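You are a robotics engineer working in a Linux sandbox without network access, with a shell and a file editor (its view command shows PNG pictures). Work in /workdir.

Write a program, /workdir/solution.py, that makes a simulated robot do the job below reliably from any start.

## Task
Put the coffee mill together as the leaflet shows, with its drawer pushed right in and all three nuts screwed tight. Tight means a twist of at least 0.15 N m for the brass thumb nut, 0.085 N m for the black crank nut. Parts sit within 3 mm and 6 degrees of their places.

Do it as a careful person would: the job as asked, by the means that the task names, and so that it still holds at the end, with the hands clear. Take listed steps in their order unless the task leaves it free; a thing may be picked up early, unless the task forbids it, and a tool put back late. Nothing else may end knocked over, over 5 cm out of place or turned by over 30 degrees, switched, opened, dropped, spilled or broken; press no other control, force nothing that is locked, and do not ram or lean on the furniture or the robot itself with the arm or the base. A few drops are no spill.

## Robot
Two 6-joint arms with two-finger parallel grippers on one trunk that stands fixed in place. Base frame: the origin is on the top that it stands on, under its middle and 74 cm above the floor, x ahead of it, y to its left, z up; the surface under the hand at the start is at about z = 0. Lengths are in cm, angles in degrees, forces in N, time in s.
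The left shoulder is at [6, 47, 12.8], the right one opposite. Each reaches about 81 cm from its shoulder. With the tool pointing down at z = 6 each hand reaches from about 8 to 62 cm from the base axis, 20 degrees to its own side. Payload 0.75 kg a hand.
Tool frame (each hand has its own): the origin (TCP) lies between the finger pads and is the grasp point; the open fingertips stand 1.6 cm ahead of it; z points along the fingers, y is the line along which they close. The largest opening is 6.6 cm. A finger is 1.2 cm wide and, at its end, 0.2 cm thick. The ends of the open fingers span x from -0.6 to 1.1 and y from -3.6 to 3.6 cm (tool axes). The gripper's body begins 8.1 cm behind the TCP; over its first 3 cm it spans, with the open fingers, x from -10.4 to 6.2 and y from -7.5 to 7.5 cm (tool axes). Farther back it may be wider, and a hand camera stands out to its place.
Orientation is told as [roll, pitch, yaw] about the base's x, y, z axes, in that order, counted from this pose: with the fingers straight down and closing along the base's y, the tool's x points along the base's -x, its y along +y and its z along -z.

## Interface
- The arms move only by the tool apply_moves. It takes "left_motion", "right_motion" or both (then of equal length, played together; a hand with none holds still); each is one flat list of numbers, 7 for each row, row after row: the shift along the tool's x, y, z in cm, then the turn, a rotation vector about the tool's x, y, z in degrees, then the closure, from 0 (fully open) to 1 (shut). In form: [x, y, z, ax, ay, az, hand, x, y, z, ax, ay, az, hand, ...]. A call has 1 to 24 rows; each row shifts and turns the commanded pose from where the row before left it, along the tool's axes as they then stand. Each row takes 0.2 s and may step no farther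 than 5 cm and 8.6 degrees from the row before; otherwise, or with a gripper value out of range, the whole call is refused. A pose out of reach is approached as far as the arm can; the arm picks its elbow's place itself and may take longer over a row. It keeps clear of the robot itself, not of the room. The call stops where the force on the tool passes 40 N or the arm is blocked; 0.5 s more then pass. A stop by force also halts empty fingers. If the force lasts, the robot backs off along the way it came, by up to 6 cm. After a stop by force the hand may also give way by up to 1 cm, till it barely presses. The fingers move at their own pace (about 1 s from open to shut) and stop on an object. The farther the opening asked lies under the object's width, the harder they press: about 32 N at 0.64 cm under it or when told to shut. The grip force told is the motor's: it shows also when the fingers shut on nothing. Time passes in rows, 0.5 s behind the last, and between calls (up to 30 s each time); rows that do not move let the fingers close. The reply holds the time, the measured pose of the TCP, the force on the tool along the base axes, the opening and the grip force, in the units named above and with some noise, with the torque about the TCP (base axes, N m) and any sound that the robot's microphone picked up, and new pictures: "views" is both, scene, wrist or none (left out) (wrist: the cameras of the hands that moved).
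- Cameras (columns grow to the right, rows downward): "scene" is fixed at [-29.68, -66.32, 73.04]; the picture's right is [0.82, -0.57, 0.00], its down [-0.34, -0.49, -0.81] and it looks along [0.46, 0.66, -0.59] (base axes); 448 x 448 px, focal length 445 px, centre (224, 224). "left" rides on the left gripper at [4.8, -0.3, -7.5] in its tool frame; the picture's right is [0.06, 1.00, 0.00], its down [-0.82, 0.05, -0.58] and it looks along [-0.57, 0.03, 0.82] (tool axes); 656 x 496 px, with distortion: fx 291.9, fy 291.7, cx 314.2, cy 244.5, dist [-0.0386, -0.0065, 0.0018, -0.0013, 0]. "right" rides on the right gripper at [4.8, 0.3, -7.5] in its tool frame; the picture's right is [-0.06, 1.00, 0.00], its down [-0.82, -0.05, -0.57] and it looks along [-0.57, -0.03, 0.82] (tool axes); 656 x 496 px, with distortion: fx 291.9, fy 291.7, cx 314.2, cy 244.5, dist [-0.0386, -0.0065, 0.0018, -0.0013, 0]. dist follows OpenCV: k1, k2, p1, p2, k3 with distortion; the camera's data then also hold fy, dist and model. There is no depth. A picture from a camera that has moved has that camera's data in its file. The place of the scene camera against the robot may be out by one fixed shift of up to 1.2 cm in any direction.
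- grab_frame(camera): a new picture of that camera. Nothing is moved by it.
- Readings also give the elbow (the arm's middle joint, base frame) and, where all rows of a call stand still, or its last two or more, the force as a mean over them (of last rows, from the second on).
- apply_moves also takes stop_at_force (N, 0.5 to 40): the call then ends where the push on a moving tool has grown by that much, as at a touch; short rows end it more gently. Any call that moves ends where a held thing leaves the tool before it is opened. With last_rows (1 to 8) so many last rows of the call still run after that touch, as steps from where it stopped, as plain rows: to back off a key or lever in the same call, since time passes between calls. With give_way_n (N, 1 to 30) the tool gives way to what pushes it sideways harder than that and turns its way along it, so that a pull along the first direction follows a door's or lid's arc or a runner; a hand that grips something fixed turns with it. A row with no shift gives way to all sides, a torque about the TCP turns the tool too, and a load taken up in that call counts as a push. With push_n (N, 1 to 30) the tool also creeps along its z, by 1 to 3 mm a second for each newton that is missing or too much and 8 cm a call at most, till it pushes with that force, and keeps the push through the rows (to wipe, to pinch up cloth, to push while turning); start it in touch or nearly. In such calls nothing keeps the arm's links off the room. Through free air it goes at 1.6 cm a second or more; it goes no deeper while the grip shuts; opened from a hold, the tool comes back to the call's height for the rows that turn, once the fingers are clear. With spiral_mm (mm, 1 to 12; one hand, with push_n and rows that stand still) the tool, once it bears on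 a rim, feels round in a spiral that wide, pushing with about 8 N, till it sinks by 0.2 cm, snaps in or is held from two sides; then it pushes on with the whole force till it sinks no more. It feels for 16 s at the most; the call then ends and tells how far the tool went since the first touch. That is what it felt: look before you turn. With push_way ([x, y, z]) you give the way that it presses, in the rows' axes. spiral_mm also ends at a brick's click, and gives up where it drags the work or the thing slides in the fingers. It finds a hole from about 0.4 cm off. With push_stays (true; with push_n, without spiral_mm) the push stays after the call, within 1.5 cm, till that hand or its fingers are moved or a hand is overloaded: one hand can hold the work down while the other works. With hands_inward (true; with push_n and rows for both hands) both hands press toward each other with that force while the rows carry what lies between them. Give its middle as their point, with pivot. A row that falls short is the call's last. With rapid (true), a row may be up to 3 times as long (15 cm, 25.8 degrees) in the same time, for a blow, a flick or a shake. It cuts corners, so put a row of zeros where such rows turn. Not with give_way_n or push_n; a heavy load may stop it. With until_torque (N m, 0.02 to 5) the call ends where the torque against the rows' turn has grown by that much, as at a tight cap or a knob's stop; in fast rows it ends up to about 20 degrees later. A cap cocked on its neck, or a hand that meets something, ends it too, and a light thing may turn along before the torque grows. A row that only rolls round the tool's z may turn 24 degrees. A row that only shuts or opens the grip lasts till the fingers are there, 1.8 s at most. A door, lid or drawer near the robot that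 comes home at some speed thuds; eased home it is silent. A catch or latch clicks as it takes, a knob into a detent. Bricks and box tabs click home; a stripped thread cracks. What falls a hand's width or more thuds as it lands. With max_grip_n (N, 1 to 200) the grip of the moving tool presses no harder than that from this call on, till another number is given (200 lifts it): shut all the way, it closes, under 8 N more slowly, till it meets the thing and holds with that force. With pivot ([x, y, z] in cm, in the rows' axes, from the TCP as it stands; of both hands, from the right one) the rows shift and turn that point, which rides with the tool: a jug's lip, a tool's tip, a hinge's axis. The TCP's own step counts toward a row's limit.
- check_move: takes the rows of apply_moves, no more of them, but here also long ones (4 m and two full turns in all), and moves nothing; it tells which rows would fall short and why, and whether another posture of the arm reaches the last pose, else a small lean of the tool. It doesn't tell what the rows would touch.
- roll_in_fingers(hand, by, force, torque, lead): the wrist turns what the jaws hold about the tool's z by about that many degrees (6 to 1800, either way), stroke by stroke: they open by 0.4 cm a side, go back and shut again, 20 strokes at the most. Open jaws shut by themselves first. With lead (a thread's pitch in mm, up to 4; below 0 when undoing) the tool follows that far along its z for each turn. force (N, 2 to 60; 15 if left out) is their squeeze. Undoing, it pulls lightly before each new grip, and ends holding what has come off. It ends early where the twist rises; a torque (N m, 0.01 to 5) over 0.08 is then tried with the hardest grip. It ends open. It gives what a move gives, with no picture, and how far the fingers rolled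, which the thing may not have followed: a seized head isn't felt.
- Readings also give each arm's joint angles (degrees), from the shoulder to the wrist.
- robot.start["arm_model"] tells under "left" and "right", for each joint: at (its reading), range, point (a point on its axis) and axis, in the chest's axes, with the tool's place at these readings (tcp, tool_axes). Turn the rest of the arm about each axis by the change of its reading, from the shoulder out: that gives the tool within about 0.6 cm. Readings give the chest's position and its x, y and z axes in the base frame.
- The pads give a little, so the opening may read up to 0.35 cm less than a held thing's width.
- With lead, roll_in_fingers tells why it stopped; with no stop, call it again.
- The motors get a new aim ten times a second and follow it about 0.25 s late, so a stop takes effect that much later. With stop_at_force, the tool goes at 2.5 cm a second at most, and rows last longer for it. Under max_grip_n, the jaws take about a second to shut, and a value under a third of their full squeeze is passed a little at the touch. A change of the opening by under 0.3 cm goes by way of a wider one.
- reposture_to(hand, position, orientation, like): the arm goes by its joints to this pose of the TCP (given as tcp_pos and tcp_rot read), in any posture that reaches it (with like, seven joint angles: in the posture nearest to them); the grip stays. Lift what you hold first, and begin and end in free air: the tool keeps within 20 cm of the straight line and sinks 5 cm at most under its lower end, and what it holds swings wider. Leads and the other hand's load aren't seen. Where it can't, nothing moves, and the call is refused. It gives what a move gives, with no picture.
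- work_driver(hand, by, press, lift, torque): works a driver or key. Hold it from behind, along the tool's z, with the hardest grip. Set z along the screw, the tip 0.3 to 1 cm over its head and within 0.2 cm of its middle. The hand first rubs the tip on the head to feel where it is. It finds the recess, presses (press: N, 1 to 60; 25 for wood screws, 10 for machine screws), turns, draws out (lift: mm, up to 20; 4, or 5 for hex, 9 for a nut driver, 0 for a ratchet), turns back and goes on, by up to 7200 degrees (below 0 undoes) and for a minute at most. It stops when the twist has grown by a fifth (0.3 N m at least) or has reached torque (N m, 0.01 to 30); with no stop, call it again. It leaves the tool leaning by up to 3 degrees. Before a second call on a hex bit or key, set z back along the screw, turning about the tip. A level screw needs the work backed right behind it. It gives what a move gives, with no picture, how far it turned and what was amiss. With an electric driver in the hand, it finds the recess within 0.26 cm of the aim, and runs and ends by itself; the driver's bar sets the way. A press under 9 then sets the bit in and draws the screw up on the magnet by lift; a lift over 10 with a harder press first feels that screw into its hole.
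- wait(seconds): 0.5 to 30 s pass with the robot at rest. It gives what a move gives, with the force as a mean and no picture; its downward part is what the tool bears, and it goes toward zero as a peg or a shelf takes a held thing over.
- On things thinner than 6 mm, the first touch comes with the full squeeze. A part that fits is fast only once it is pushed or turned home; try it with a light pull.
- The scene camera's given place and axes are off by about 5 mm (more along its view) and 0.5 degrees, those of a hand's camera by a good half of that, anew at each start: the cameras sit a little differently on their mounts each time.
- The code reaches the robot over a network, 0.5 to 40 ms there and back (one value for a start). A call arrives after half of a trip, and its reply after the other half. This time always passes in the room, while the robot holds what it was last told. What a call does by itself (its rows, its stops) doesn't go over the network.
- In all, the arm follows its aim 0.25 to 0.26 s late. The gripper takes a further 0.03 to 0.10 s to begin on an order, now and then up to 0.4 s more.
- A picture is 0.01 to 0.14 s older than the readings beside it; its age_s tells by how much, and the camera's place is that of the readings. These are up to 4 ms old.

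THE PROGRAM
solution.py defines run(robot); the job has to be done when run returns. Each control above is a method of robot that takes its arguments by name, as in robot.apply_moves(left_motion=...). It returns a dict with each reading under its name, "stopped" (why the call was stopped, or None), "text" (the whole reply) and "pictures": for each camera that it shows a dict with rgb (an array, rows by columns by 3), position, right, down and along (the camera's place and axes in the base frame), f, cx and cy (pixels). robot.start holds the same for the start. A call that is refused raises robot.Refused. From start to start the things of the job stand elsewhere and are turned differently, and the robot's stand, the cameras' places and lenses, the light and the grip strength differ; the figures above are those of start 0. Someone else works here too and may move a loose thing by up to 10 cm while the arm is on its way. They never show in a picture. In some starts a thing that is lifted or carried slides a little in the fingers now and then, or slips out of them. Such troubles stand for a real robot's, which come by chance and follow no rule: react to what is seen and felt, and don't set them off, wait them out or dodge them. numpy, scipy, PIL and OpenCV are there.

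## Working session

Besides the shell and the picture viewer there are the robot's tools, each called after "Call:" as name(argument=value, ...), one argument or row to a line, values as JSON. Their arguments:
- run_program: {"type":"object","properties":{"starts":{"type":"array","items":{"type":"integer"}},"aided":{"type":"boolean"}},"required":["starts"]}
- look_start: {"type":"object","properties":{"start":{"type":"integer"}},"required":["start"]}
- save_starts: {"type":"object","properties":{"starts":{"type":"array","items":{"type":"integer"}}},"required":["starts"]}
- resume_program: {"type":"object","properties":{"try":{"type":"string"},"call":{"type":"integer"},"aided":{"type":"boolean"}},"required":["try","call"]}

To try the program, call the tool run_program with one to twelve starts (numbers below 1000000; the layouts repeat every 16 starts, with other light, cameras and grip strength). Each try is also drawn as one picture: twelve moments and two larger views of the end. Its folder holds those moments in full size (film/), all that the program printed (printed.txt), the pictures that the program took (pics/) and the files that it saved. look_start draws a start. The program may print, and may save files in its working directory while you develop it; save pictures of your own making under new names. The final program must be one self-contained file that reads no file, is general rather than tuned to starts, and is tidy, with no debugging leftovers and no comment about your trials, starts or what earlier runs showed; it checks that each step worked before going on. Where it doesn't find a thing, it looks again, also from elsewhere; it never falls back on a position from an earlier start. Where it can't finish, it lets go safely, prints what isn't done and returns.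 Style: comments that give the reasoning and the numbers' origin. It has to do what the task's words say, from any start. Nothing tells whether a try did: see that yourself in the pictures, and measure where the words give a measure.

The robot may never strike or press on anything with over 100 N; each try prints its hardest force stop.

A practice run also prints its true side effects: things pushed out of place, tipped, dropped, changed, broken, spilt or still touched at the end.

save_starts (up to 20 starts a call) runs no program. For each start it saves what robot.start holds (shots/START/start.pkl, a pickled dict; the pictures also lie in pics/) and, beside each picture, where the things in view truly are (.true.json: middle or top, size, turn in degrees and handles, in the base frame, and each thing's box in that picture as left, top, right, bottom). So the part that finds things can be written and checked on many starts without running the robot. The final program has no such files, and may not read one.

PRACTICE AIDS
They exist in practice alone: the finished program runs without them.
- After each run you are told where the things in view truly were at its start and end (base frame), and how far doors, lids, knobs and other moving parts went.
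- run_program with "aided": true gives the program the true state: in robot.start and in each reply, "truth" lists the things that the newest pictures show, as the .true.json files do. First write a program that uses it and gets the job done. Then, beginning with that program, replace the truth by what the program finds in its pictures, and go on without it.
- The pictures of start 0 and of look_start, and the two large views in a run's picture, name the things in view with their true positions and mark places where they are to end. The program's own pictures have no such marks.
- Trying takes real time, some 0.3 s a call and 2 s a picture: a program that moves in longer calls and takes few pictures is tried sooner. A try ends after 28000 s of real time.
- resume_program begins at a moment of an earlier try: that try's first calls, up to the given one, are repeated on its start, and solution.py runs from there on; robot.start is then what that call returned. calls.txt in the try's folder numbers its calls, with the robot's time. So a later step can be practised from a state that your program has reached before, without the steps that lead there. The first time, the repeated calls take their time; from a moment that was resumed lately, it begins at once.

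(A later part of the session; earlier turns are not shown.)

Call:
run_program(
  starts=[202,203,204,205,206,207,208,209,210,211],
)

```text
start 202: the program ran to its end; ended at 1209 s after 999 calls; force stops 0; side effects: none; picture: runs/040_start202/film.png
truly, at the start (base frame, cm): small grounds drawer middle [9.8, 18.4, 2.4], turned -101.0 degrees; steel burr spindle middle [0.0, 31.0, 6.6], turned -92.0 degrees; grey ring burr middle [8.6, 28.4, 1.1], turned -94.0 degrees; green iron hopper middle [24.8, 21.9, 2.0], turned -98.0 degrees; white bearing bush middle [25.3, -27.2, 1.0], turned -113.0 degrees; brass hopper cover middle [36.3, -2.5, 0.6], turned -111.0 degrees; black notched collar middle [25.1, -15.7, 0.5], turned -101.0 degrees; balanced steel crank middle [14.0, -18.2, 1.6], turned -95.0 degrees; brass thumb nut middle [1.9, -7.5, 1.3], turned -65.0 degrees; brass thumb nut middle [0.9, -16.3, 1.3], turned -61.0 degrees; black crank nut middle [9.8, -31.6, 1.0], turned -85.0 degrees; cherry mill case middle [18.5, 2.0, 5.9], turned -90.0 degrees; leaflet middle [40.8, -31.3, 13.3], turned -93.0 degrees
truly, at the end (base frame, cm): small grounds drawer middle [15.7, 0.1, 3.6], turned -92.0 degrees; green iron hopper middle [18.3, 0.0, 12.0], turned 133.0 degrees; brass hopper cover middle [18.3, 0.1, 14.6], turned -83.0 degrees; black notched collar middle [18.4, 0.1, 15.7], turned -97.0 degrees; balanced steel crank middle [18.2, -1.0, 17.7], turned -97.0 degrees; brass thumb nut middle [12.8, 5.8, 11.8], turned -26.0 degrees; brass thumb nut middle [23.7, -5.7, 11.8], turned -62.0 degrees; black crank nut middle [18.4, 0.1, 18.2], turned -19.0 degrees; leaflet middle [40.8, -31.3, 13.3], turned -93.0 degrees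; beech spindle block middle [0.0, 31.2, 0.9], turned -92.0 degrees
stopped in row 11 (left hand): the held thing left the tool; the commanded pose is now the measured one
the hopper has left the fingers
the thumb nut has left the fingers
The mill is put together.

start 203: the program ran to its end; ended at 868 s after 860 calls; force stops 0; side effects: none; picture: runs/040_start203/film.png
truly, at the start (base frame, cm): small grounds drawer middle [13.0, 17.1, 2.4], turned -65.0 degrees; steel burr spindle middle [5.0, 30.6, 6.6], turned -95.0 degrees; grey ring burr middle [24.6, 31.8, 1.1], turned -61.0 degrees; green iron hopper middle [34.5, 16.1, 2.0], turned -87.0 degrees; white bearing bush middle [3.1, -26.4, 1.0], turned -53.0 degrees; brass hopper cover middle [21.6, -16.6, 0.6], turned -114.0 degrees; black notched collar middle [23.3, -28.1, 0.5], turned -75.0 degrees; balanced steel crank middle [10.0, -15.1, 1.6], turned -100.0 degrees; brass thumb nut middle [-2.9, -17.2, 1.3], turned -65.0 degrees; black crank nut middle [7.8, -29.9, 1.0], turned -64.0 degrees; leaflet middle [40.0, -24.1, 13.3], turned -89.0 degrees; cherry mill case middle [18.5, 2.0, 5.9], turned -90.0 degrees
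truly, at the end (base frame, cm): small grounds drawer middle [15.9, -0.2, 3.6], turned -91.0 degrees; steel burr spindle middle [18.4, -0.3, 12.2], turned 148.0 degrees; grey ring burr middle [18.4, -0.4, 9.7], turned -78.0 degrees; green iron hopper middle [34.5, 16.1, 2.0], turned -87.0 degrees; white bearing bush middle [3.1, -26.4, 1.0], turned -53.0 degrees; brass hopper cover middle [21.6, -16.6, 0.6], turned -114.0 degrees; black notched collar middle [23.3, -28.1, 0.5], turned -75.0 degrees; balanced steel crank middle [10.0, -15.1, 1.6], turned -100.0 degrees; brass thumb nut middle [14.2, -25.9, 1.3], turned -95.0 degrees; brass thumb nut middle [-2.9, -17.2, 1.3], turned -65.0 degrees; black crank nut middle [7.8, -29.9, 1.0], turned -64.0 degrees; leaflet middle [40.0, -24.1, 13.3], turned -89.0 degrees; beech spindle block middle [4.9, 30.9, 0.9], turned -95.0 degrees
stopped in row 8 (left hand): the held thing left the tool; the commanded pose is now the measured one
the spindle has left the fingers
the ring burr is caught above its seat
the ring burr has left the fingers
the ring burr is nowhere to be seen
the ring burr is nowhere to be seen
the ring burr is nowhere to be seen
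the ring burr is nowhere to be seen
the ring burr is nowhere to be seen
Not done: ring burr, hopper, first thumb nut, second thumb nut, bush, cover, collar, crank, crank nut, hands clear

start 204: the program ran to its end; ended at 1069 s after 902 calls; force stops 0; side effects: none; picture: runs/040_start204/film.png
truly, at the start (base frame, cm): small grounds drawer middle [13.7, 16.7, 2.4], turned -86.0 degrees; steel burr spindle middle [6.5, 32.0, 6.6], turned -81.0 degrees; grey ring burr middle [20.5, 26.5, 1.1], turned -53.0 degrees; green iron hopper middle [35.7, 16.5, 2.0], turned -119.0 degrees; white bearing bush middle [20.0, -29.7, 1.0], turned -115.0 degrees; brass hopper cover middle [22.7, -14.3, 0.6], turned -88.0 degrees; black notched collar middle [25.3, -26.7, 0.5], turned -74.0 degrees; balanced steel crank middle [11.9, -16.2, 1.6], turned -104.0 degrees; brass thumb nut middle [5.9, -13.7, 1.3], turned -79.0 degrees; brass thumb nut middle [1.0, -17.9, 1.3], turned -84.0 degrees; black crank nut middle [5.9, -24.7, 1.0], turned -84.0 degrees; leaflet middle [40.0, -16.2, 13.3], turned -92.0 degrees; beech spindle block middle [6.5, 32.0, 0.9], turned -81.0 degrees; cherry mill case middle [18.5, 2.0, 5.9], turned -90.0 degrees
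truly, at the end (base frame, cm): small grounds drawer middle [16.0, 0.1, 3.6], turned -91.0 degrees; green iron hopper middle [18.6, 0.0, 12.0], turned 133.0 degrees; brass hopper cover middle [18.6, 0.0, 14.6], turned 8.0 degrees; black notched collar middle [18.6, 0.1, 15.7], turned -144.0 degrees; balanced steel crank middle [18.7, -0.9, 17.6], turned -83.0 degrees; brass thumb nut middle [13.1, 5.8, 11.8], turned -88.0 degrees; brass thumb nut middle [24.0, -5.7, 11.8], turned -87.0 degrees; black crank nut middle [18.6, 0.1, 18.2], turned -107.0 degrees; leaflet middle [40.0, -16.2, 13.3], turned -92.0 degrees; beech spindle block middle [6.5, 31.9, 0.9], turned -81.0 degrees
stopped in row 19 (right hand): the held thing left the tool; the commanded pose is now the measured one
the cover has left the fingers
The mill is put together.

start 205: the program ran to its end; ended at 1125 s after 963 calls; force stops 0; side effects: none; picture: runs/040_start205/film.png
truly, at the start (base frame, cm): small grounds drawer middle [10.3, 17.7, 2.4], turned -86.0 degrees; steel burr spindle middle [5.6, 29.0, 6.6], turned -73.0 degrees; grey ring burr middle [16.4, 30.1, 1.1], turned -88.0 degrees; green iron hopper middle [25.7, 21.5, 2.0], turned -90.0 degrees; brass hopper cover middle [20.6, -12.6, 0.6], turned -78.0 degrees; black notched collar middle [20.5, -24.7, 0.5], turned -89.0 degrees; balanced steel crank middle [10.5, -14.3, 1.6], turned -83.0 degrees; brass thumb nut middle [8.1, 2.5, 1.3], turned -94.0 degrees; brass thumb nut middle [-0.4, -10.0, 1.3], turned -121.0 degrees; black crank nut middle [3.5, -27.8, 1.0], turned -62.0 degrees; leaflet middle [40.6, -24.2, 13.3], turned -94.0 degrees; cherry mill case middle [18.5, 2.0, 5.9],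 turned -90.0 degrees; beech spindle block middle [5.6, 29.0, 0.9], turned -73.0 degrees
truly, at the end (base frame, cm): small grounds drawer middle [16.2, 0.4, 3.6], turned -90.0 degrees; green iron hopper middle [18.7, 0.3, 12.0], turned 135.0 degrees; brass hopper cover middle [18.8, 0.3, 14.6], turned -4.0 degrees; black notched collar middle [18.8, 0.3, 15.7], turned -97.0 degrees; balanced steel crank middle [18.7, -0.7, 17.6], turned -97.0 degrees; brass thumb nut middle [24.3, -5.3, 11.8], turned -172.0 degrees; brass thumb nut middle [13.1, 6.0, 11.8], turned -92.0 degrees; black crank nut middle [18.8, 0.3, 18.2], turned -72.0 degrees; leaflet middle [40.6, -24.2, 13.3], turned -94.0 degrees; beech spindle block middle [5.5, 29.1, 0.9], turned -73.0 degrees
the case has not followed the hand
the case has not followed the hand
the case has not followed the hand
the case has not followed the hand
The mill is put together.

start 206: the program ran to its end; ended at 946 s after 798 calls; force stops 0; side effects: none; picture: runs/040_start206/film.png
truly, at the start (base frame, cm): small grounds drawer middle [8.2, 15.6, 2.4], turned -85.0 degrees; steel burr spindle middle [2.7, 26.0, 6.6], turned -84.0 degrees; grey ring burr middle [14.6, 33.4, 1.1], turned -89.0 degrees; green iron hopper middle [33.3, 14.3, 2.0], turned -98.0 degrees; white bearing bush middle [-0.3, -23.2, 1.0], turned -101.0 degrees; brass hopper cover middle [21.2, -15.9, 0.6], turned -82.0 degrees; black notched collar middle [16.7, -28.3, 0.5], turned -94.0 degrees; balanced steel crank middle [11.5, -15.9, 1.6], turned -96.0 degrees; brass thumb nut middle [-2.4, -16.9, 1.3], turned -125.0 degrees; black crank nut middle [3.7, -18.5, 1.0], turned -110.0 degrees; leaflet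 middle [39.4, -29.2, 13.3], turned -91.0 degrees; cherry mill case middle [18.5, 2.0, 5.9], turned -90.0 degrees
truly, at the end (base frame, cm): small grounds drawer middle [16.0, -0.1, 3.6], turned -91.0 degrees; green iron hopper middle [18.6, -0.2, 12.0], turned 134.0 degrees; brass hopper cover middle [18.6, -0.2, 14.6], turned -51.0 degrees; black notched collar middle [18.6, -0.1, 15.7], turned -38.0 degrees; balanced steel crank middle [18.5, -1.1, 17.7], turned -98.0 degrees; brass thumb nut middle [13.0, 5.6, 11.8], turned -90.0 degrees; brass thumb nut middle [24.0, -5.8, 11.8], turned -125.0 degrees; black crank nut middle [18.6, -0.1, 18.2], turned -129.0 degrees; leaflet middle [39.4, -29.2, 13.3], turned -91.0 degrees; beech spindle block middle [2.7, 26.2, 0.9], turned -84.0 degrees
The mill is put together.

start 207: the program ran to its end; ended at 1015 s after 836 calls; force stops 0; side effects: none; picture: runs/040_start207/film.png
truly, at the start (base frame, cm): small grounds drawer middle [2.0, 9.9, 2.4], turned -91.0 degrees; steel burr spindle middle [5.7, 30.8, 6.6], turned -106.0 degrees; grey ring burr middle [16.1, 29.6, 1.1], turned -89.0 degrees; green iron hopper middle [25.9, 22.2, 2.0], turned -88.0 degrees; white bearing bush middle [15.5, -32.7, 1.0], turned -91.0 degrees; brass hopper cover middle [22.0, -16.7, 0.6], turned -73.0 degrees; black notched collar middle [21.1, -29.0, 0.5], turned -75.0 degrees; balanced steel crank middle [11.6, -15.4, 1.6], turned -81.0 degrees; brass thumb nut middle [3.1, -12.6, 1.3], turned -124.0 degrees; brass thumb nut middle [5.1, -20.4, 1.3], turned -96.0 degrees; black crank nut middle [6.9, -27.6, 1.0], turned -75.0 degrees; leaflet middle [39.7, -23.1, 13.3], turned -92.0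 degrees; beech spindle block middle [5.7, 30.8, 0.9], turned -106.0 degrees
truly, at the end (base frame, cm): small grounds drawer middle [15.7, 0.1, 3.6], turned -91.0 degrees; green iron hopper middle [18.1, -0.1, 12.0], turned 133.0 degrees; brass hopper cover middle [18.2, 0.0, 14.6], turned -42.0 degrees; black notched collar middle [18.2, -0.1, 15.7], turned -89.0 degrees; balanced steel crank middle [18.2, -1.1, 17.6], turned -88.0 degrees; brass thumb nut middle [12.7, 5.7, 11.8], turned -135.0 degrees; brass thumb nut middle [23.6, -5.8, 11.8], turned -82.0 degrees; black crank nut middle [18.2, -0.1, 18.2], turned -75.0 degrees; leaflet middle [39.7, -23.1, 13.3], turned -92.0 degrees; beech spindle block middle [5.7, 30.9, 0.9], turned -106.0 degrees
The mill is put together.

start 208: the program ran to its end; ended at 1308 s after 1194 calls; force stops 0; side effects: none; picture: runs/040_start208/film.png
truly, at the start (base frame, cm): small grounds drawer middle [9.1, 15.6, 2.4], turned -88.0 degrees; steel burr spindle middle [1.5, 29.5, 6.6], turned -79.0 degrees; grey ring burr middle [12.3, 27.6, 1.1], turned -86.0 degrees; green iron hopper middle [27.8, 21.8, 2.0], turned -92.0 degrees; white bearing bush middle [14.3, -25.2, 1.0], turned -126.0 degrees; brass hopper cover middle [23.4, -15.8, 0.6], turned -102.0 degrees; black notched collar middle [18.8, -30.9, 0.5], turned -74.0 degrees; balanced steel crank middle [13.9, -15.5, 1.6], turned -98.0 degrees; brass thumb nut middle [8.4, -8.2, 1.3], turned -90.0 degrees; brass thumb nut middle [-2.2, -17.1, 1.3], turned -64.0 degrees; black crank nut middle [2.6, -12.1, 1.0], turned -107.0 degrees; leaflet middle [41.2, -26.6, 13.3], turned -93.0 degrees; cherry mill case middle [18.5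, 2.0, 5.9], turned -90.0 degrees
truly, at the end (base frame, cm): small grounds drawer middle [16.1, -0.1, 3.6], turned -92.0 degrees; green iron hopper middle [18.6, -0.3, 12.0], turned 133.0 degrees; brass hopper cover middle [18.6, -0.3, 14.6], turned -72.0 degrees; black notched collar middle [18.6, -0.3, 15.7], turned -34.0 degrees; balanced steel crank middle [18.7, -1.3, 17.7], turned -89.0 degrees; brass thumb nut middle [13.2, 5.5, 11.8], turned -7.0 degrees; brass thumb nut middle [24.0, -6.0, 11.8], turned -67.0 degrees; black crank nut middle [24.4, -52.3, 1.0], turned 90.0 degrees; leaflet middle [41.2, -26.6, 13.3], turned -93.0 degrees; beech spindle block middle [1.5, 29.7, 0.9], turned -79.0 degrees
the crank nut is not on its thread
the crank nut could not be picked up
the crank nut is nowhere to be seen
the crank nut is nowhere to be seen
the crank nut is nowhere to be seen
the crank nut is nowhere to be seen
Not done: crank nut, hands clear

start 209: the program ran to its end; ended at 1404 s after 1274 calls; force stops 0; side effects: none; picture: runs/040_start209/film.png
truly, at the start (base frame, cm): small grounds drawer middle [10.5, 16.7, 2.4], turned -90.0 degrees; steel burr spindle middle [1.1, 28.6, 6.6], turned -66.0 degrees; grey ring burr middle [11.0, 34.2, 1.1], turned -94.0 degrees; green iron hopper middle [23.8, 22.7, 2.0], turned -95.0 degrees; white bearing bush middle [20.2, -20.6, 1.0], turned -92.0 degrees; brass hopper cover middle [23.8, -13.1, 0.6], turned -86.0 degrees; black notched collar middle [20.5, -26.7, 0.5], turned -92.0 degrees; balanced steel crank middle [15.8, -16.8, 1.6], turned -87.0 degrees; brass thumb nut middle [9.2, -11.1, 1.3], turned -103.0 degrees; brass thumb nut middle [6.2, -18.8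, 1.3], turned -110.0 degrees; black crank nut middle [2.5, -28.1, 1.0], turned -71.0 degrees; leaflet middle [41.1, -31.1, 13.3], turned -88.0 degrees; cherry mill case middle [18.5, 2.0, 5.9], turned -90.0 degrees
truly, at the end (base frame, cm): small grounds drawer middle [15.9, 0.0, 3.6], turned -90.0 degrees; green iron hopper middle [18.4, -0.1, 12.0], turned 135.0 degrees; brass hopper cover middle [18.4, -0.1, 14.6], turned -148.0 degrees; black notched collar middle [18.4, -0.1, 15.7], turned -75.0 degrees; balanced steel crank middle [18.6, -1.1, 17.7], turned -77.0 degrees; brass thumb nut middle [12.8, 5.6, 11.8], turned -104.0 degrees; black crank nut middle [2.5, -28.1, 1.0], turned -71.0 degrees; leaflet middle [41.1, -31.1, 13.3], turned -88.0 degrees; beech spindle block middle [1.2, 28.8, 0.9], turned -66.0 degrees
the drawer has left the fingers
the right arm can't go straight to [17.9  0.2 22.7]
the crank is nowhere to be seen
the crank is nowhere to be seen
the crank is nowhere to be seen
the crank is nowhere to be seen
the crank is nowhere to be seen
Not done: crank, crank nut, hands clear

start 210: the program ran to its end; ended at 1070 s after 871 calls; force stops 0; side effects: none; picture: runs/040_start210/film.png
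truly, at the start (base frame, cm): small grounds drawer middle [12.5, 11.9, 2.4], turned -85.0 degrees; steel burr spindle middle [4.1, 23.8, 6.6], turned -113.0 degrees; grey ring burr middle [25.4, 14.4, 1.1], turned -57.0 degrees; green iron hopper middle [38.1, 8.9, 2.0], turned -70.0 degrees; white bearing bush middle [2.5, -23.0, 1.0], turned -126.0 degrees; brass hopper cover middle [23.8, -19.0, 0.6], turned -105.0 degrees; black notched collar middle [23.4, -31.6, 0.5], turned -65.0 degrees; brass thumb nut middle [-2.9, -23.2, 1.3], turned -85.0 degrees; black crank nut middle [4.9, -29.9, 1.0], turned -62.0 degrees; leaflet middle [41.1, -27.5, 13.3], turned -91.0 degrees; cherry mill case middle [18.5, -3.0, 5.9], turned -90.0 degrees
truly, at the end (base frame, cm): small grounds drawer middle [15.4, -1.2, 3.6], turned -89.0 degrees; green iron hopper middle [17.9, -1.3, 12.0], turned 136.0 degrees; brass hopper cover middle [17.9, -1.2, 14.6], turned -89.0 degrees; black notched collar middle [18.0, -1.2, 15.7], turned -35.0 degrees; balanced steel crank middle [17.9, -2.2, 17.7], turned -95.0 degrees; brass thumb nut middle [12.2, 4.3, 11.8], turned 4.0 degrees; brass thumb nut middle [23.6, -6.7, 11.8], turned -130.0 degrees; black crank nut middle [18.0, -1.2, 18.2], turned 171.0 degrees; leaflet middle [41.1, -27.5, 13.3], turned -91.0 degrees; beech spindle block middle [4.2, 23.9, 0.9], turned -113.0 degrees; cherry mill case middle [17.9, -1.2, 5.9], turned -89.0 degrees
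The mill is put together.

start 211: the program ran to its end; ended at 932 s after 798 calls; force stops 0; side effects: none; picture: runs/040_start211/film.png
truly, at the start (base frame, cm): small grounds drawer middle [2.5, 19.9, 2.4], turned -91.0 degrees; steel burr spindle middle [3.5, 32.4, 6.6], turned -118.0 degrees; grey ring burr middle [13.7, 27.5, 1.1], turned -81.0 degrees; green iron hopper middle [27.1, 21.5, 2.0], turned -69.0 degrees; white bearing bush middle [14.3, -26.9, 1.0], turned -66.0 degrees; brass hopper cover middle [20.3, -15.2, 0.6], turned -97.0 degrees; black notched collar middle [20.4, -27.1, 0.5], turned -70.0 degrees; balanced steel crank middle [8.2, -14.9, 1.6], turned -86.0 degrees; brass thumb nut middle [2.6, -8.8, 1.3], turned -94.0 degrees; brass thumb nut middle [0.3, -16.4, 1.3], turned -70.0 degrees; leaflet middle [40.4, -25.0, 13.3], turned -87.0 degrees
truly, at the end (base frame, cm): small grounds drawer middle [15.4, 0.5, 3.6], turned -91.0 degrees; green iron hopper middle [17.9, 0.5, 12.0], turned 134.0 degrees; brass hopper cover middle [17.9, 0.5, 14.6], turned -69.0 degrees; black notched collar middle [18.0, 0.5, 15.7], turned -98.0 degrees; balanced steel crank middle [17.8, -0.5, 17.7], turned -98.0 degrees; brass thumb nut middle [12.4, 6.1, 11.8], turned -83.0 degrees; brass thumb nut middle [23.4, -5.3, 11.8], turned -58.0 degrees; black crank nut middle [18.0, 0.6, 18.2], turned 34.0 degrees; leaflet middle [40.4, -25.0, 13.3], turned -87.0 degrees; beech spindle block middle [3.5, 32.5, 0.9], turned -118.0 degrees
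The mill is put together.
```

```bash
cd /workdir; cat src/h_mill.py
```

```text
# --------------------------------------------------------------------------------------- the assembly

OFFERED = 12.3  # from home: the drawer's far end then clears the case's overhanging top by 1 cm
LEDGE = 1.2  # the height at which the drawer runs
ENTERED = 5.3  # from home: the fingers that hold the drawer then are 0.6 cm from that top
DRAWER_LEAN = -15  # shows the hand's camera the opening, and lets the fingers get nearer to it
STROKE = 160  # the wrist rolls 175 degrees either way
PLAY = 13  # how far collar and crank turn either way on the spindle's hexagon

# What helps a part that sticks.  Feeling round suits small parts only: it tips large ones in the fingers.
SMALL = {"spiral_mm": 4}, {"spiral_mm": 6}
KEYED = {"turn": 40}, {"turn": -45}, {"turn": -30}  # a hexagon meets its hole somewhere within 60 degrees


def standing(case):
    """A pose of the case, set level on the table under the middle of its top."""
    return flat(*apply(case, (0, 0, TOP))[:2], yaw_of(case))


def clear_of_case(tool, width, case, needed=1.2):
    return box_distance(hand_boxes(min(width, OPEN)), apply(inv(tool) @ case, CASE.cloud[::3])) > needed


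class Assembly(Handling):
    """The leaflet's steps."""

    case_home, case_lost = None, False

    def sight(self, arm, but=()):
        """Looks at the mill.  Returns the picture and the case's pose as this arm has it here."""
        view = arm.look()
        if arm.held:
            self.check_load(arm, view)
        base = inv(view.pose) @ self.case.pose
        parts = {self.case: np.eye(4), **self.mounted}

        def outline(part):
            others = [(other.shape, base @ pose) for other, pose in parts.items() if other is not part]
            return Outline(view, part.shape, lambda x: base @ about_top(x) @ parts[part], others + arm.load_in_view(),
                           wood_inside if part is self.case else any_step)

        large = [part for part in (self.case, self.hopper, self.cover) if part in parts and part not in but]

        def fitted(steps, blurs):
            starts = [np.zeros(6)] + [sign * np.eye(6)[k] * step for k, step in steps.items() for sign in (1, -1)]
            return best_fit(lambda: [outline(part) for part in large], starts, [0.5, 0.5, 0.15, 0.4, 0.4, 2], blurs, 0.75)

        # A wide search can take one of the case's parallel edges for the next, so narrow ones come first.
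        fit = fitted({0: 0.6, 1: 0.6}, (5, 3, 2, 1, 0.8))
        if fit.score < 0.7:
            fit = max(fit, fitted({5: 4, 0: 1.3, 1: 1.3}, (9, 6, 4, 2, 1, 0.8)), key=lambda fit: fit.score)
        if fit.score < 0.45:
            self.case_lost = True
            raise Trouble("the mill is not where it was")
        case = self.case.pose @ about_top(fit.x)
        self.case.pose = standing(case)
        return view, case

    def inspect(self, view, case, part, sigma):
        """Fits a mounted part, which may have shifted."""
        base = inv(view.pose) @ case
        others = [(shape, inv(view.pose) @ pose) for shape, pose in self.on_case(case, but=[part])]
        fit = Fit([Outline(view, part.shape, lambda x: base @ self.mounted[part] @ twist(x),
                           [(CASE, base), *others, *view.arm.load_in_view()])], np.zeros(6), sigma, (5, 3, 2, 1, 0.8))
        fit.pose = self.mounted[part] @ twist(fit.x)
        return fit

    def sight_seat(self, arm, seat):
        """Where this arm has a seat, which is given in the case's axes."""
        view, case = self.sight(arm)
        if self.crank in self.mounted:  # so high up, the case's outline is out by up to 0.3 cm, the crank's by 0.1
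            fit = self.inspect(view, case, self.crank, [0.2, 0.2, 0.1, 1, 1, 8])
            if fit.score > 0.6:
                case = case @ flat(*fit.pose[:2, 3])
        return case @ seat

    def line_up(self, arm, seat, height):
        """Brings the held part down to a height over its seat (in the case's axes), by sight.

        Returns the tool's pose for that seat.
        """
        for attempt in range(4):
            goal = self.sight_seat(arm, seat) @ inv(arm.grasp)
            off = gap(raised(goal, height + 1.2), arm.tool)
            if norm(off[:2]) > 0.3 or norm(off[3:]) > 1.5 or off[2] > 0.4:
                arm.slide(raised(goal, height + 1.2))
                if norm(off[:2]) > 0.6 or norm(off[3:]) > 3:
                    continue
            if arm.glide(goal, height) and norm((arm.tool @ arm.grasp - goal @ arm.grasp)[:2, 3]) < 0.08 + 0.03 * attempt:
                break
        return goal

    def push_down(self, arm, goal, depth, tricks):
        """Presses the held part toward a goal, with one trick after the other where it sticks.  Returns the height left."""
        height = (arm.tool - goal)[2, 3]
        for trick in ({}, *tricks):
            sinking = True
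            while sinking:
                arm.press(4, height, **trick)
                before, height, trick = height, (arm.tool - goal)[2, 3], {}
                self.check_hold(arm)
                if height < depth:
                    return height
                sinking = height < before - 0.3
        return height

    def insert(self, arm, seat, gate, depth, tricks):
        """Pushes the held part to within a depth of its seat.  A close fit begins at the height `gate`."""
        part = arm.held
        for aside in ((0, 0), (0, 0), (0.1, 0), (-0.1, 0), (0, 0.1), (0, -0.1)):  # sight can be a millimetre out
            goal = self.line_up(arm, flat(*aside) @ seat, gate + 0.25)
            if (arm.tool - goal)[2, 3] > gate + 0.75:  # caught on the spindle's tip, where pressing would only tip it
                continue
            arm.slide(raised(goal, gate - 0.2), pace=0.5)  # pressing drifts aside, so the fit is entered first
            height = self.push_down(arm, goal, depth, tricks)
            if height < depth:  # the hand also sinks where the part tips or slides in the fingers, or goes beside a stud
                off = gap(inv(self.sight_seat(arm, seat)) @ arm.tool @ arm.grasp, np.eye(4))
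                say("SUNK", height, off, *_true(arm.held.name))
                if off[2] < depth + 0.2 and norm(off[3:5]) < 8 and norm(off[:2]) < 0.42:
                    return goal
            elif height < gate - 1.5:  # it is through this fit, and has met another
                gate = height + 0.1
            arm.slide(raised(arm.tool, gate + 1.4 - height), pace=0.3)
            if part is self.crank_nut:  # its dome doesn't show how pressing has left it in the fingers
                break
        if part in (self.crank_nut, *self.thumb_nuts):  # a new grip sets it straight
            self.put_down(arm)
        raise Trouble(f"the {part.name} does not go in")

    def bring(self, part, seats, height):
        """Takes a part and carries it to a height over the handiest of its seats.  Returns arm and seat."""
        choose = self.chooser(part, [self.case.pose @ seat for seat in seats], height)
        leans = {self.drawer: [DRAWER_LEAN], self.spindle: LEANS}.get(part, SLIGHT_LEANS)
        arm = next((arm for arm in self.arms if arm.held is part), None) or self.take(part, choose, leans)
        best, cloud = not part.toppled and choose(arm, inv(arm.grasp)), self.cloud()
        path = best and arm.route(raised(best[1] @ inv(arm.grasp), height), cloud)
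        if not path:
            self.put_down(arm)
            raise Trouble(f"the {part.name} lay wrong in the fingers")
        arm.travel(None, cloud, path)
        return arm, inv(self.case.pose) @ best[1]

    def check_seat(self, arm, part, slack=0.35):
        """Looks whether a part that has been let go sits right, and again from higher up if it seems not to.

        Returns that, and where it is.  The fit puts well seated parts up to 0.15 cm high and 4 degrees aslant.
        """
        arm.grip(OPEN)
        for rise in (0, 2.5):
            if rise:
                arm.slide(raised(arm.tool, rise))
            view, case = self.sight(arm, but=[part])
            fit = self.inspect(view, case, part, [0.05, 0.05, slack * 0.6, 2, 2, 1])
            if fit.score > 0.5 and fit.x[2] < slack and norm(fit.x[3:5]) < 5:
                if part in (self.hopper, self.cover):  # later fits lean on these, so their play must be known
                    self.mounted[part] = flat(*fit.pose[:2, 3], yaw_of(fit.pose), self.mounted[part][2, 3])
                if self.spindle in self.mounted:
                    self.mounted[self.spindle] = self.inspect(view, case, self.spindle, [0.02, 0.02, 0.03, 2, 2, 3]).pose
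                return True, case @ fit.pose
        return False, case @ fit.pose

    def mount(self, part, seat, clear, gate, depth=0.25, tricks=()):
        """Lowers a part onto its seat.  Above the height `clear` it touches nothing."""
        arm, seat = self.bring(part, part.alike(seat), clear + 1.5)
        if clear > gate + 1.2:
            over = seat
            if self.spindle in self.mounted:  # first over the spindle's tip, wherever that leans
                over = frame((*(apply(self.mounted[self.spindle], (0, 0, 11.85)) - seat[:3, 3])[:2], 0)) @ seat
            if not arm.glide(self.line_up(arm, over, clear + 0.3), gate + 1.4, 1.2):
                raise Trouble(f"the {part.name} is caught above its seat")
        for _ in range(3):
            goal = self.insert(arm, seat, gate, depth, tricks)
            if tricks is KEYED:  # to and fro brings the spindle, with its play, to the seat's heading too
                axis = frame((goal @ arm.grasp)[:3, 3])
                goal = raised(goal, (arm.tool - goal)[2, 3])
                for turn in (2 * PLAY, -PLAY, 0):
                    arm.slide(axis @ flat(0, 0, turn) @ inv(axis) @ goal, pace=0.6)
            self.mounted[part], left_at = seat, arm.tool
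            self.let_go(arm, 3.5)
            seated, pose = self.check_seat(arm, part)
            if seated:
                return
            del self.mounted[part]  # it is cocked: draw it out again
            arm.grip(part.grip.width + 1.4)
            arm.glide(left_at, 0, 1)
            if not self.seize(arm, part, pose):
                break
            arm.slide(raised(arm.tool, gate + 0.5), pace=0.3)
        raise Trouble(f"the {part.name} does not sit right")

    # The drawer

    def case_is_at(self, goal, share=1.0):
        off = gap(goal, self.case.pose)
        return norm(off[:2]) < 0.8 * share and abs(off[5]) < 3 * share

    def move_case(self, goal):
        """Draws the case over the table to a pose."""
        if self.case_is_at(goal):
            return
        arm, cloud = self.left, self.cloud(but=[self.case])
        holds = [side @ self.case.hold(yaw) for side in self.case.alike(np.eye(4)) for yaw in self.case.grip.yaws]
        eases = [[self.ease(arm, pose @ hold, OPEN, cloud) for pose in (self.case.pose, goal)] for hold in holds]
        ranked = sorted((-min(pair), k) for k, pair in enumerate(eases) if None not in pair)
        if not ranked:
            raise Trouble("no hand can move the case")
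        hold = holds[ranked[0][1]]
        self.rest(self.other(arm))
        arm.closure = 0.0
        arm.travel(raised(self.case.pose @ hold, 4), self.cloud())
        case = self.sight(arm)[1]
        arm.slide(raised(case @ hold, 3))
        if not arm.glide(case @ hold, 0, 0.6):
            raise Trouble("the fingers don't get into the case's bore")
        arm.grip(0)
        if abs(arm.width - self.case.grip.width) < 0.5:
            for _ in range(6):  # the hand trails by up to 3 cm, and the case turns some 5 degrees in the pinch
                pinch = inv(arm.tool) @ self.case.pose
                arm.slide(goal @ inv(pinch), pace=0.25)
                self.case.pose = standing(arm.tool @ pinch)
                self.sight(arm)
                if self.case_is_at(goal, 0.4):
                    break
        self.let_go(arm, 4)
        self.sight(arm)
        if not self.case_is_at(goal):
            raise Trouble("the case has not followed the hand")

    def places_for_case(self, turns):
        """Yields the poses that the case can be drawn to without touching anything, the nearest first."""
        here, others = self.case.pose, self.cloud(but=[self.case])
        least = min(ROOMY, distance_to(others, CASE.bounds[None], here, 1))
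        moves = itertools.product(range(-2, 8), range(-6, 7), turns)
        for dx, dy, turn in sorted(moves, key=lambda move: norm(np.divide(move, (4, 4, 25)))):
            case = frame((dx, dy, 0)) @ here @ flat(0, 0, turn)
            if all(distance_to(others, CASE.bounds[None], between(here, case, share), 1) >= least for share in (1, 0.7, 0.4)):
                yield case

    def room_to_take(self, part):
        """The case's nearest pose in which a hand gets at a part well, or else at all; None if there is none."""
        others = self.cloud(but=[self.case, part])
        places = list(self.places_for_case([0]))
        for needed in (ROOMY + 0.2, ROOMY - 0.2, TIGHT + 0.05):
            tools = [part.pose @ hold for _, hold in self.grasps(part, others, needed, shifts=part.grip.shifts)]
            for case in places:  # the case may come to stand 0.4 cm off
                if any(clear_of_case(tool, part.grip.width + 1.6, case, needed + 0.4) for tool in tools):
                    return case
        return None

    def free_parts(self):
        """Sets aside what lies so near the mast that no hand would get at it well once the mill has grown."""
        if self.case_home is None:  # a little toward the middle, so that both arms reach all of it
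            self.case_home = frame((0, -np.clip(self.case.pose[1, 3], -2, 2), 0)) @ self.case.pose
        mill = [(CASE, self.case_home), (HOPPER, self.case_home @ flat(0, 0, -45, TOP))]
        fixed = self.cloud(but=[self.case, *self.loose], more=mill)
        for arm in self.arms:
            if arm.held:
                self.put_down(arm)
        for part in self.loose:
            if part.grip and part.pose is not None and not any(self.grasps(part, fixed, ROOMY)):
                case = self.room_to_take(part)
                if case is not None:
                    self.move_case(case)
                    self.put_down(self.take(part))

    def drawer_at(self, distance):
        """The drawer's pose in the case's axes when it is a distance from home."""
        return flat(FRONT - distance, 0, 0, LEDGE)

    def can_offer(self, arm, case):
        """Whether an arm can hold the drawer before the opening of a case that stands so."""
        here, self.case.pose = self.case.pose, case
        offered, cloud = case @ self.drawer_at(OFFERED), self.cloud(but=[self.drawer])
        self.case.pose = here
        tool = offered @ self.drawer.hold(0, DRAWER_LEAN)
        return (distance_to(cloud, DRAWER.bounds[None], raised(offered, 1), 1) > 0.6
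                and self.ease(arm, raised(tool, 1.5), OPEN, cloud) is not None and arm.route(raised(tool, 1), cloud))

    def room_for_drawer(self, arm):
        """The case's nearest pose in which the drawer can be offered to it: the mast stands close before its front."""
        others = self.cloud(but=[self.case, self.drawer])
        picking = self.drawer.pose @ self.drawer.hold(0, DRAWER_LEAN)
        for case in self.places_for_case(range(-60, 61, 4)):
            if (distance_to(others, DRAWER.bounds[None], case @ self.drawer_at(OFFERED), 2) >= 1.5
                    and clear_of_case(picking, OPEN, case)
                    and all(self.can_offer(arm, case @ flat(0, 0, error)) for error in (3, -3))):
                return case
        raise Trouble("there is no room to put the drawer in")

    def enter_drawer(self, arm):
        """Rests the held drawer's far end on the ledge before the opening, and slides it half way in."""
        length = DRAWER.bounds[1, 0]
        dipped = frame((length, 0, -0.25), (0, 3, 0)) @ frame((-length, 0, 0))  # so that the far end finds the floor
        for aside in (0, 0, 0.2, -0.2):
            for _ in range(3):
                case = self.sight(arm)[1]
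                back, slope = -case[:3, 0], unit(case[:3, 2] * 0.6 - case[:3, 0])
                ledge = case @ self.drawer_at(length + 0.3) @ frame((0, aside, 0)) @ dipped @ inv(arm.grasp)
                off = gap(frame(1.5 * slope) @ ledge, arm.tool)
                arm.slide(frame(1.5 * slope) @ ledge)
                if norm(off[:3]) < 0.5 and norm(off[3:]) < 1.5:
                    break
            arm.glide(ledge, 0, back=slope)
            # The opening leaves it 0.1 cm a side.  The wiggle swings the far end by 0.3 cm, so that it finds its way in.
            arm.slide(frame(-1.9 * back - 0.1 * UP) @ ledge, pace=1 / 60, wiggle=2.2)
            drawer = inv(self.sight(arm)[1]) @ arm.tool @ arm.grasp
            say("ENTER", drawer[:3, 3], rotvec(drawer), *_true("drawer"), *_true("case"))
            if drawer[0, 3] + length > FRONT + 0.6:  # else it has only pushed the case along
                onward = (ledge - arm.tool)[:3, 3] @ back + FRONT - drawer[0, 3] - ENTERED
                arm.glide(frame(-onward * back) @ ledge, 0, 0.7, back)  # along the line that has worked
                return
            arm.slide(frame(1.5 * slope) @ ledge, pace=0.4)
        raise Trouble("the drawer does not go in")

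    def fit_drawer(self):
        """Turns the case clear of the mast and puts the drawer half way in."""
        if not any(arm.held for arm in self.arms):
            if self.drawer.pose is None:
                self.seek(self.drawer)
            arm = self.nearest_arm(self.drawer.pose)
            if not self.can_offer(arm, self.case.pose):
                self.move_case(self.room_for_drawer(arm))
        arm, _ = self.bring(self.drawer, [self.drawer_at(OFFERED)], 1)
        self.enter_drawer(arm)
        self.mounted[self.drawer] = self.drawer_at(FRONT - (inv(self.sight(arm)[1]) @ arm.tool @ arm.grasp)[0, 3])
        self.let_go(arm, 3.5)

    def push_drawer(self):
        """Eases the drawer home with shut fingers on its knob, till the case itself gives way a little."""
        tip = hand_pose((DRAWER.bounds[0, 0], 0, 2.2), 0, -18) @ frame((0.2, 0, -FINGERTIP))
        arm = self.nearest_arm(self.case.pose @ self.mounted[self.drawer])
        self.rest(self.other(arm))
        for pushes in range(4):
            arm.closure = 0.0
            arm.travel(raised(self.case.pose @ self.mounted[self.drawer] @ frame((-1.3, 0, 0)) @ tip, 3.5), self.cloud())
            view, case = self.sight(arm)
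            left = FRONT - self.inspect(view, case, self.drawer, [1, 0.05, 0.05, 0.3, 1, 0.5]).pose[0, 3]
            self.mounted[self.drawer] = self.drawer_at(left)
            say("GAP", left, *_true("drawer"), *_true("case"))
            if left < 0.1 + 0.12 * pushes:  # a drawer that is home shows a gap of about 0.15 cm
                return
            goal, back = case @ self.drawer_at(-0.3) @ tip, -case[:3, 0]
            arm.grip(0)
            arm.glide(case @ self.drawer_at(left + 1) @ tip, 0, 1.2)
            arm.glide(goal, 1, 0.8, back)
            arm.glide(goal, 0, 0.3, back)
            self.mounted[self.drawer] = self.drawer_at(max(0, (arm.tool - goal)[:3, 3] @ back - 0.3))
            arm.slide(frame(1.3 * back) @ arm.tool, pace=0.4)
        raise Trouble("the drawer does not go right in")

    # The nuts

    def hold_crank(self):
        """Forks the right hand round the crank's knob, lying nearly level to stay under the other hand's sweep."""
        arm = self.right
        knob = apply(self.case.pose @ self.mounted[self.crank], (6.24, 0, 2.2))
        heading = bearing(arm.hinges[0], knob)
        fork = hand_pose(knob, heading, -75) @ frame((-0.35, 0, 0.5 - FINGERTIP))
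        self.rest(self.left)
        arm.closure = 0.0
        arm.travel(raised(fork, 3), self.cloud(), near=np.array([heading * arm.axes[0, 2], 0, 130, 0, -25, 0]))
        if not arm.glide(fork, 0, 1):
            raise Trouble("the hand does not get at the crank's knob")
        say("FORK", arm.joints, gap(arm.tool, fork), *_true("crank"))
        arm.grip(0, 5)
        width = arm.width
        arm.grip(width + 0.5)
        say("FORKED", width, *_true("crank"), *_true("case"))
        if abs(width - 1.85) > 0.5:
            raise Trouble("the crank's knob is not between the fingers")

    def centre_on(self, arm, nut, height):
        """Puts the open hand, wound back, round a nut at a height over its seat.  Returns its pose for the seat."""
        seat = self.mounted[nut]
        above = raised(self.case.pose @ seat @ nut.hold(0), height + 2.5)
        arm.closure = 1 - (nut.grip.width + 1.2) / OPEN
        if norm((arm.tool - above)[:2, 3]) > 1:
            arm.travel(hand_pose(above[:3, 3], bearing(arm.hinges[0], above[:2, 3])), self.cloud())
        else:
            arm.slide(hand_pose(above[:3, 3], yaw_of(arm.tool @ frame(turn=FINGERS_DOWN))))
        arm.roll(-STROKE - arm.wound)
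        for _ in range(3):
            axis = self.sight(arm)[1] @ seat
            goal = axis @ nut.hold(yaw_of(inv(axis) @ arm.tool @ frame(turn=FINGERS_DOWN)))
            arm.slide(raised(goal, height + 1.8))
            arm.glide(goal, height)
            if norm((arm.tool - goal)[:2, 3]) < 0.1:
                break
        return goal

    def twist_home(self, arm, torque):
        """Turns on with the full grip in small steps, as only a resting wrist reads its torque well.  True if tight."""
        arm.grip(0)
        start, twists = arm.wound, [0.0] * 4  # each reading scatters by 0.02 N m, so four are averaged
        while arm.wound < STROKE + 8 and (arm.wound < start + 25 or np.mean(twists[-4:]) > 0.4 * torque):
            arm.roll(2.5)
            twists.append(-arm.torque @ arm.reading[:3, 2])
            say("  TWIST", arm.wound, twists[-1], *_true(self._nut), *_true("spindle"), *_true("crank"), _txt(arm.reply))
            if np.mean(twists[-4:]) > torque:
                return True
        return False

    def tighten(self, arm, nut, height, torque):
        """Runs a nut down its thread, whose pitch is 0.1 cm, from a height over its seat, and twists it tight."""
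        goal, misses = self.centre_on(arm, nut, height), 0
        for _ in range(18):
            arm.grip(0, 10)  # a light grip slips at the seat, where the wrist overshoots its stop
            off = (arm.tool - goal)[:3, 3]
            misses = misses + 1 if arm.width < nut.grip.width - 0.6 else 0
            if misses > 1:
                del self.mounted[nut]
                nut.lose(arm.tool)
                raise Trouble(f"the {nut.name} is not on its thread")
            level = max(height - 0.5, -0.2) < off[2] < height + 0.5  # any lower, they would pinch what is under it
            if not level or norm(off[:2]) > 0.5 or abs(arm.width - nut.grip.width) > 0.35:
                say("DRIFT", off, height, arm.width)
                arm.grip(nut.grip.width + 1.2)
                goal = self.centre_on(arm, nut, height)
                continue
            sink = min(0.08, height)
            advance = np.clip(off[2] - height + sink, -0.1, 0.25)  # the aim wanders a little from call to call
            height -= sink
            stopped = arm.roll(STROKE - arm.wound, advance, until_torque=0.07)
            say("STROKE", (arm.tool - goal)[:3, 3], height, arm.width, arm.wound, arm.torque, arm.force.round(), _txt(arm.reply), *_true(nut.name), *_true("spindle"), *_true("case"))
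            if (stopped or -arm.torque @ arm.reading[:3, 2] > 0.1) and self.twist_home(arm, torque):
                return
            arm.grip(nut.grip.width + 0.9)
            arm.roll(-STROKE - arm.wound)
        raise Trouble(f"the {nut.name} does not get tight")

    def settle_crank(self, arm):
        """Sets spindle, collar and crank straight again, by turning the tight crank nut back and forth.

        In tightening, the fork has yielded by some 7 degrees, and the spindle is wedged 5 past its play in the crank.
        """
        if arm.wound < 60 - STROKE:
            arm.grip(self.crank_nut.grip.width + 0.9)
            arm.roll(60)
            arm.grip(0)
        arm.roll(-7 - 5 - PLAY)
        say("UNWEDGED", arm.torque, *_true("spindle"), *_true("collar"), *_true("crank"), *_true("crank nut"))
        self.right.grip(self.right.width + 3)
        for turn in (-PLAY - 8, 2 * PLAY + 8, -PLAY - 3):  # drags the two too far, then straight, then centres the spindle
            arm.roll(turn)
        say("SETTLED", *_true("spindle"), *_true("collar"), *_true("crank"), *_true("crank nut"))

    def screw_on(self, nut, seat, gate, torque):
        """Sets a nut on its stud, whose thread takes it 0.7 cm over its seat, and turns it till it is tight."""
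        self._nut = nut.name
        if nut not in self.mounted:
            arm, seat = self.bring(nut, nut.alike(seat), gate + 1.5)
            self.insert(arm, seat, gate, 0.9, SMALL)
            self.mounted[nut] = seat
            self.let_go(arm, 2.5, 1.2)
        if nut is self.crank_nut:  # the spindle would turn along
            self.hold_crank()
            arm = self.left
        else:
            arm = self.nearest_arm(self.case.pose @ seat)
            self.rest(self.other(arm))
        self.tighten(arm, nut, 0.5, torque)
        if nut is self.crank_nut:
            self.settle_crank(arm)
        self.let_go(arm, 3.5)
        if not self.check_seat(arm, nut, 1 if nut is self.crank_nut else 0.6)[0]:  # a dome shows its height poorly
            raise Trouble(f"the {nut.name} is not down on its seat")
        if nut is self.crank_nut:
            self.rest(self.left)
            self.let_go(self.right, 3.5)

    def steps(self):
        def seat(z, yaw=-90):
            return flat(0, 0, yaw, z)

        return [("survey", self.survey),
                ("finding all parts", self.seek_missing),
                ("parts within reach", self.free_parts),
                ("drawer", self.fit_drawer),
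                ("drawer right in", self.push_drawer),
                ("case back in its place", lambda: self.move_case(self.case_home)),
                ("spindle", lambda: self.mount(self.spindle, seat(6.4), 3.6, 1.1)),
                ("ring burr", lambda: self.mount(self.burr, seat(8.6), 9.7, 1.4, 0.8)),
                ("hopper", lambda: self.mount(self.hopper, seat(TOP, -45), 8.3, 1.7)),
                ("first thumb nut", lambda: self.screw_on(self.thumb_nuts[0], flat(*STUDS[0], 0, 10.42), 1.3, 0.21)),
                ("second thumb nut", lambda: self.screw_on(self.thumb_nuts[1], flat(*STUDS[1], 0, 10.42), 1.3, 0.21)),
                ("bush", lambda: self.mount(self.bush, seat(13.2), 5.1, 4.1, tricks=SMALL)),
                ("cover", lambda: self.mount(self.cover, seat(14), 4.3, 1.2)),
                ("collar", lambda: self.mount(self.collar, seat(15.25), 3, 2, tricks=KEYED)),
                ("crank", lambda: self.mount(self.crank, seat(16.15), 2.1, 1.1, tricks=KEYED)),
                ("crank nut", lambda: self.screw_on(self.crank_nut, seat(17.08), 1.2, 0.12)),
                ("hands clear", self.withdraw)]

    def withdraw(self):
        """Takes both hands out of the way, with any load; empty fingers first open round what they may be at."""
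        for arm in self.arms:
            if not arm.held:
                arm.grip(arm.width + 1.4)
            self.rest(arm)

    def find_case(self):
        """Looks from above for a case that may have been moved.  It is taken to have turned by under 45 degrees."""
        self.withdraw()
        for arm, yaw in itertools.product(self.arms, (-70, -25)):
            if not arm.held:
                self.rest(self.other(arm))
                view = self.view_from(arm, apply(self.case.pose, (0, 0, TOP)), 27, yaw * arm.side, above=12)
                fit = view and discover_case(view)
                if fit:
                    turn = wrap(yaw_of(fit.pose) - yaw_of(self.case.pose), 90)
                    self.case.pose = flat(*apply(fit.pose, (0, 0, TOP))[:2], yaw_of(self.case.pose) + turn)
                    return

    def recover(self):
        """After trouble: learns whether a load is still held, frees empty hands, and finds the mill if it is lost."""
        for arm in self.arms:
            arm.lead = np.zeros(6)
            if arm.held:
                arm.grip(0)
                try:
                    self.check_hold(arm)
                except Trouble as trouble:
                    print(trouble)
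        if not any(arm.held for arm in self.arms):
            self.withdraw()
        if self.case_lost:
            self.find_case()
            self.case_lost = False

    def give_up(self):
        for arm in self.arms:
            if arm.held:
                self.put_down(arm)
        self.withdraw()

    def persist(self, step):
        """Does a step, with up to five new beginnings.  False if it never works."""
        for attempt in range(6):
            try:
                if attempt:
                    self.recover()
                step()
                return True
            except (Trouble, self.robot.Refused) as trouble:
                print(trouble)
        return False


def run(robot):
    job = Assembly(robot)
    steps = job.steps()
    while steps and job.persist(steps[0][1]):
        del steps[0]
    if steps:
        job.persist(job.give_up)
        print("Not done:", ", ".join(name for name, _ in steps))
    else:
        print("The mill is put together.")
```

```bash
cd /workdir; wc -l src/*.py; ls runs/040_start203 runs/040_start203/pics | head -30; cat dev/tr.sh; head -5 runs/040_start203/calls.txt
```

```text
   218 src/a_geo.py
   155 src/b_vis.py
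   396 src/c_arm.py
   124 src/d_parts.py
   248 src/e_find.py
   127 src/f_cell.py
   261 src/g_hand.py
   557 src/h_mill.py
  2086 total
runs/040_start203:
calls.txt
film
film.png
pics
printed.txt
solution.py

runs/040_start203/pics:
000_left.json
000_left.png
000_right.json
000_right.png
000_scene.json
000_scene.png
008_left.json
008_left.png
011_left.json
011_left.png
015_left.json
015_left.png
018_left.json
018_left.png
022_left.json
022_left.png
025_left.json
025_left.png
028_left.json
028_left.png
032_left.json
#!/bin/sh
# tr.sh run from to [pattern]
r=$(echo $1 | sed 's/s/_start/'); awk -v a=$2 -v b=$3 '/^\[[0-9]+ /{n=substr($1,2)+0} n>=a&&n<=b' /workdir/runs/$r/trace.txt | grep -v '^  \|Traceback\|CHECKP' | grep -E "${4:-.}" | sed 's/  */ /g; s/\[ /[/g; s/the left tool went since the first touch/went/; s/the right tool went since the first touch/went/; s/stopped in row [0-9]* (.* hand): //; s/it sank and bears again, or is held from two sides/SANK/' | cut -c1-${W:-190}
1 0.1 s check_move
2 0.1 s check_move
3 0.2 s check_move
4 3.5 s apply_moves
5 3.6 s check_move
```

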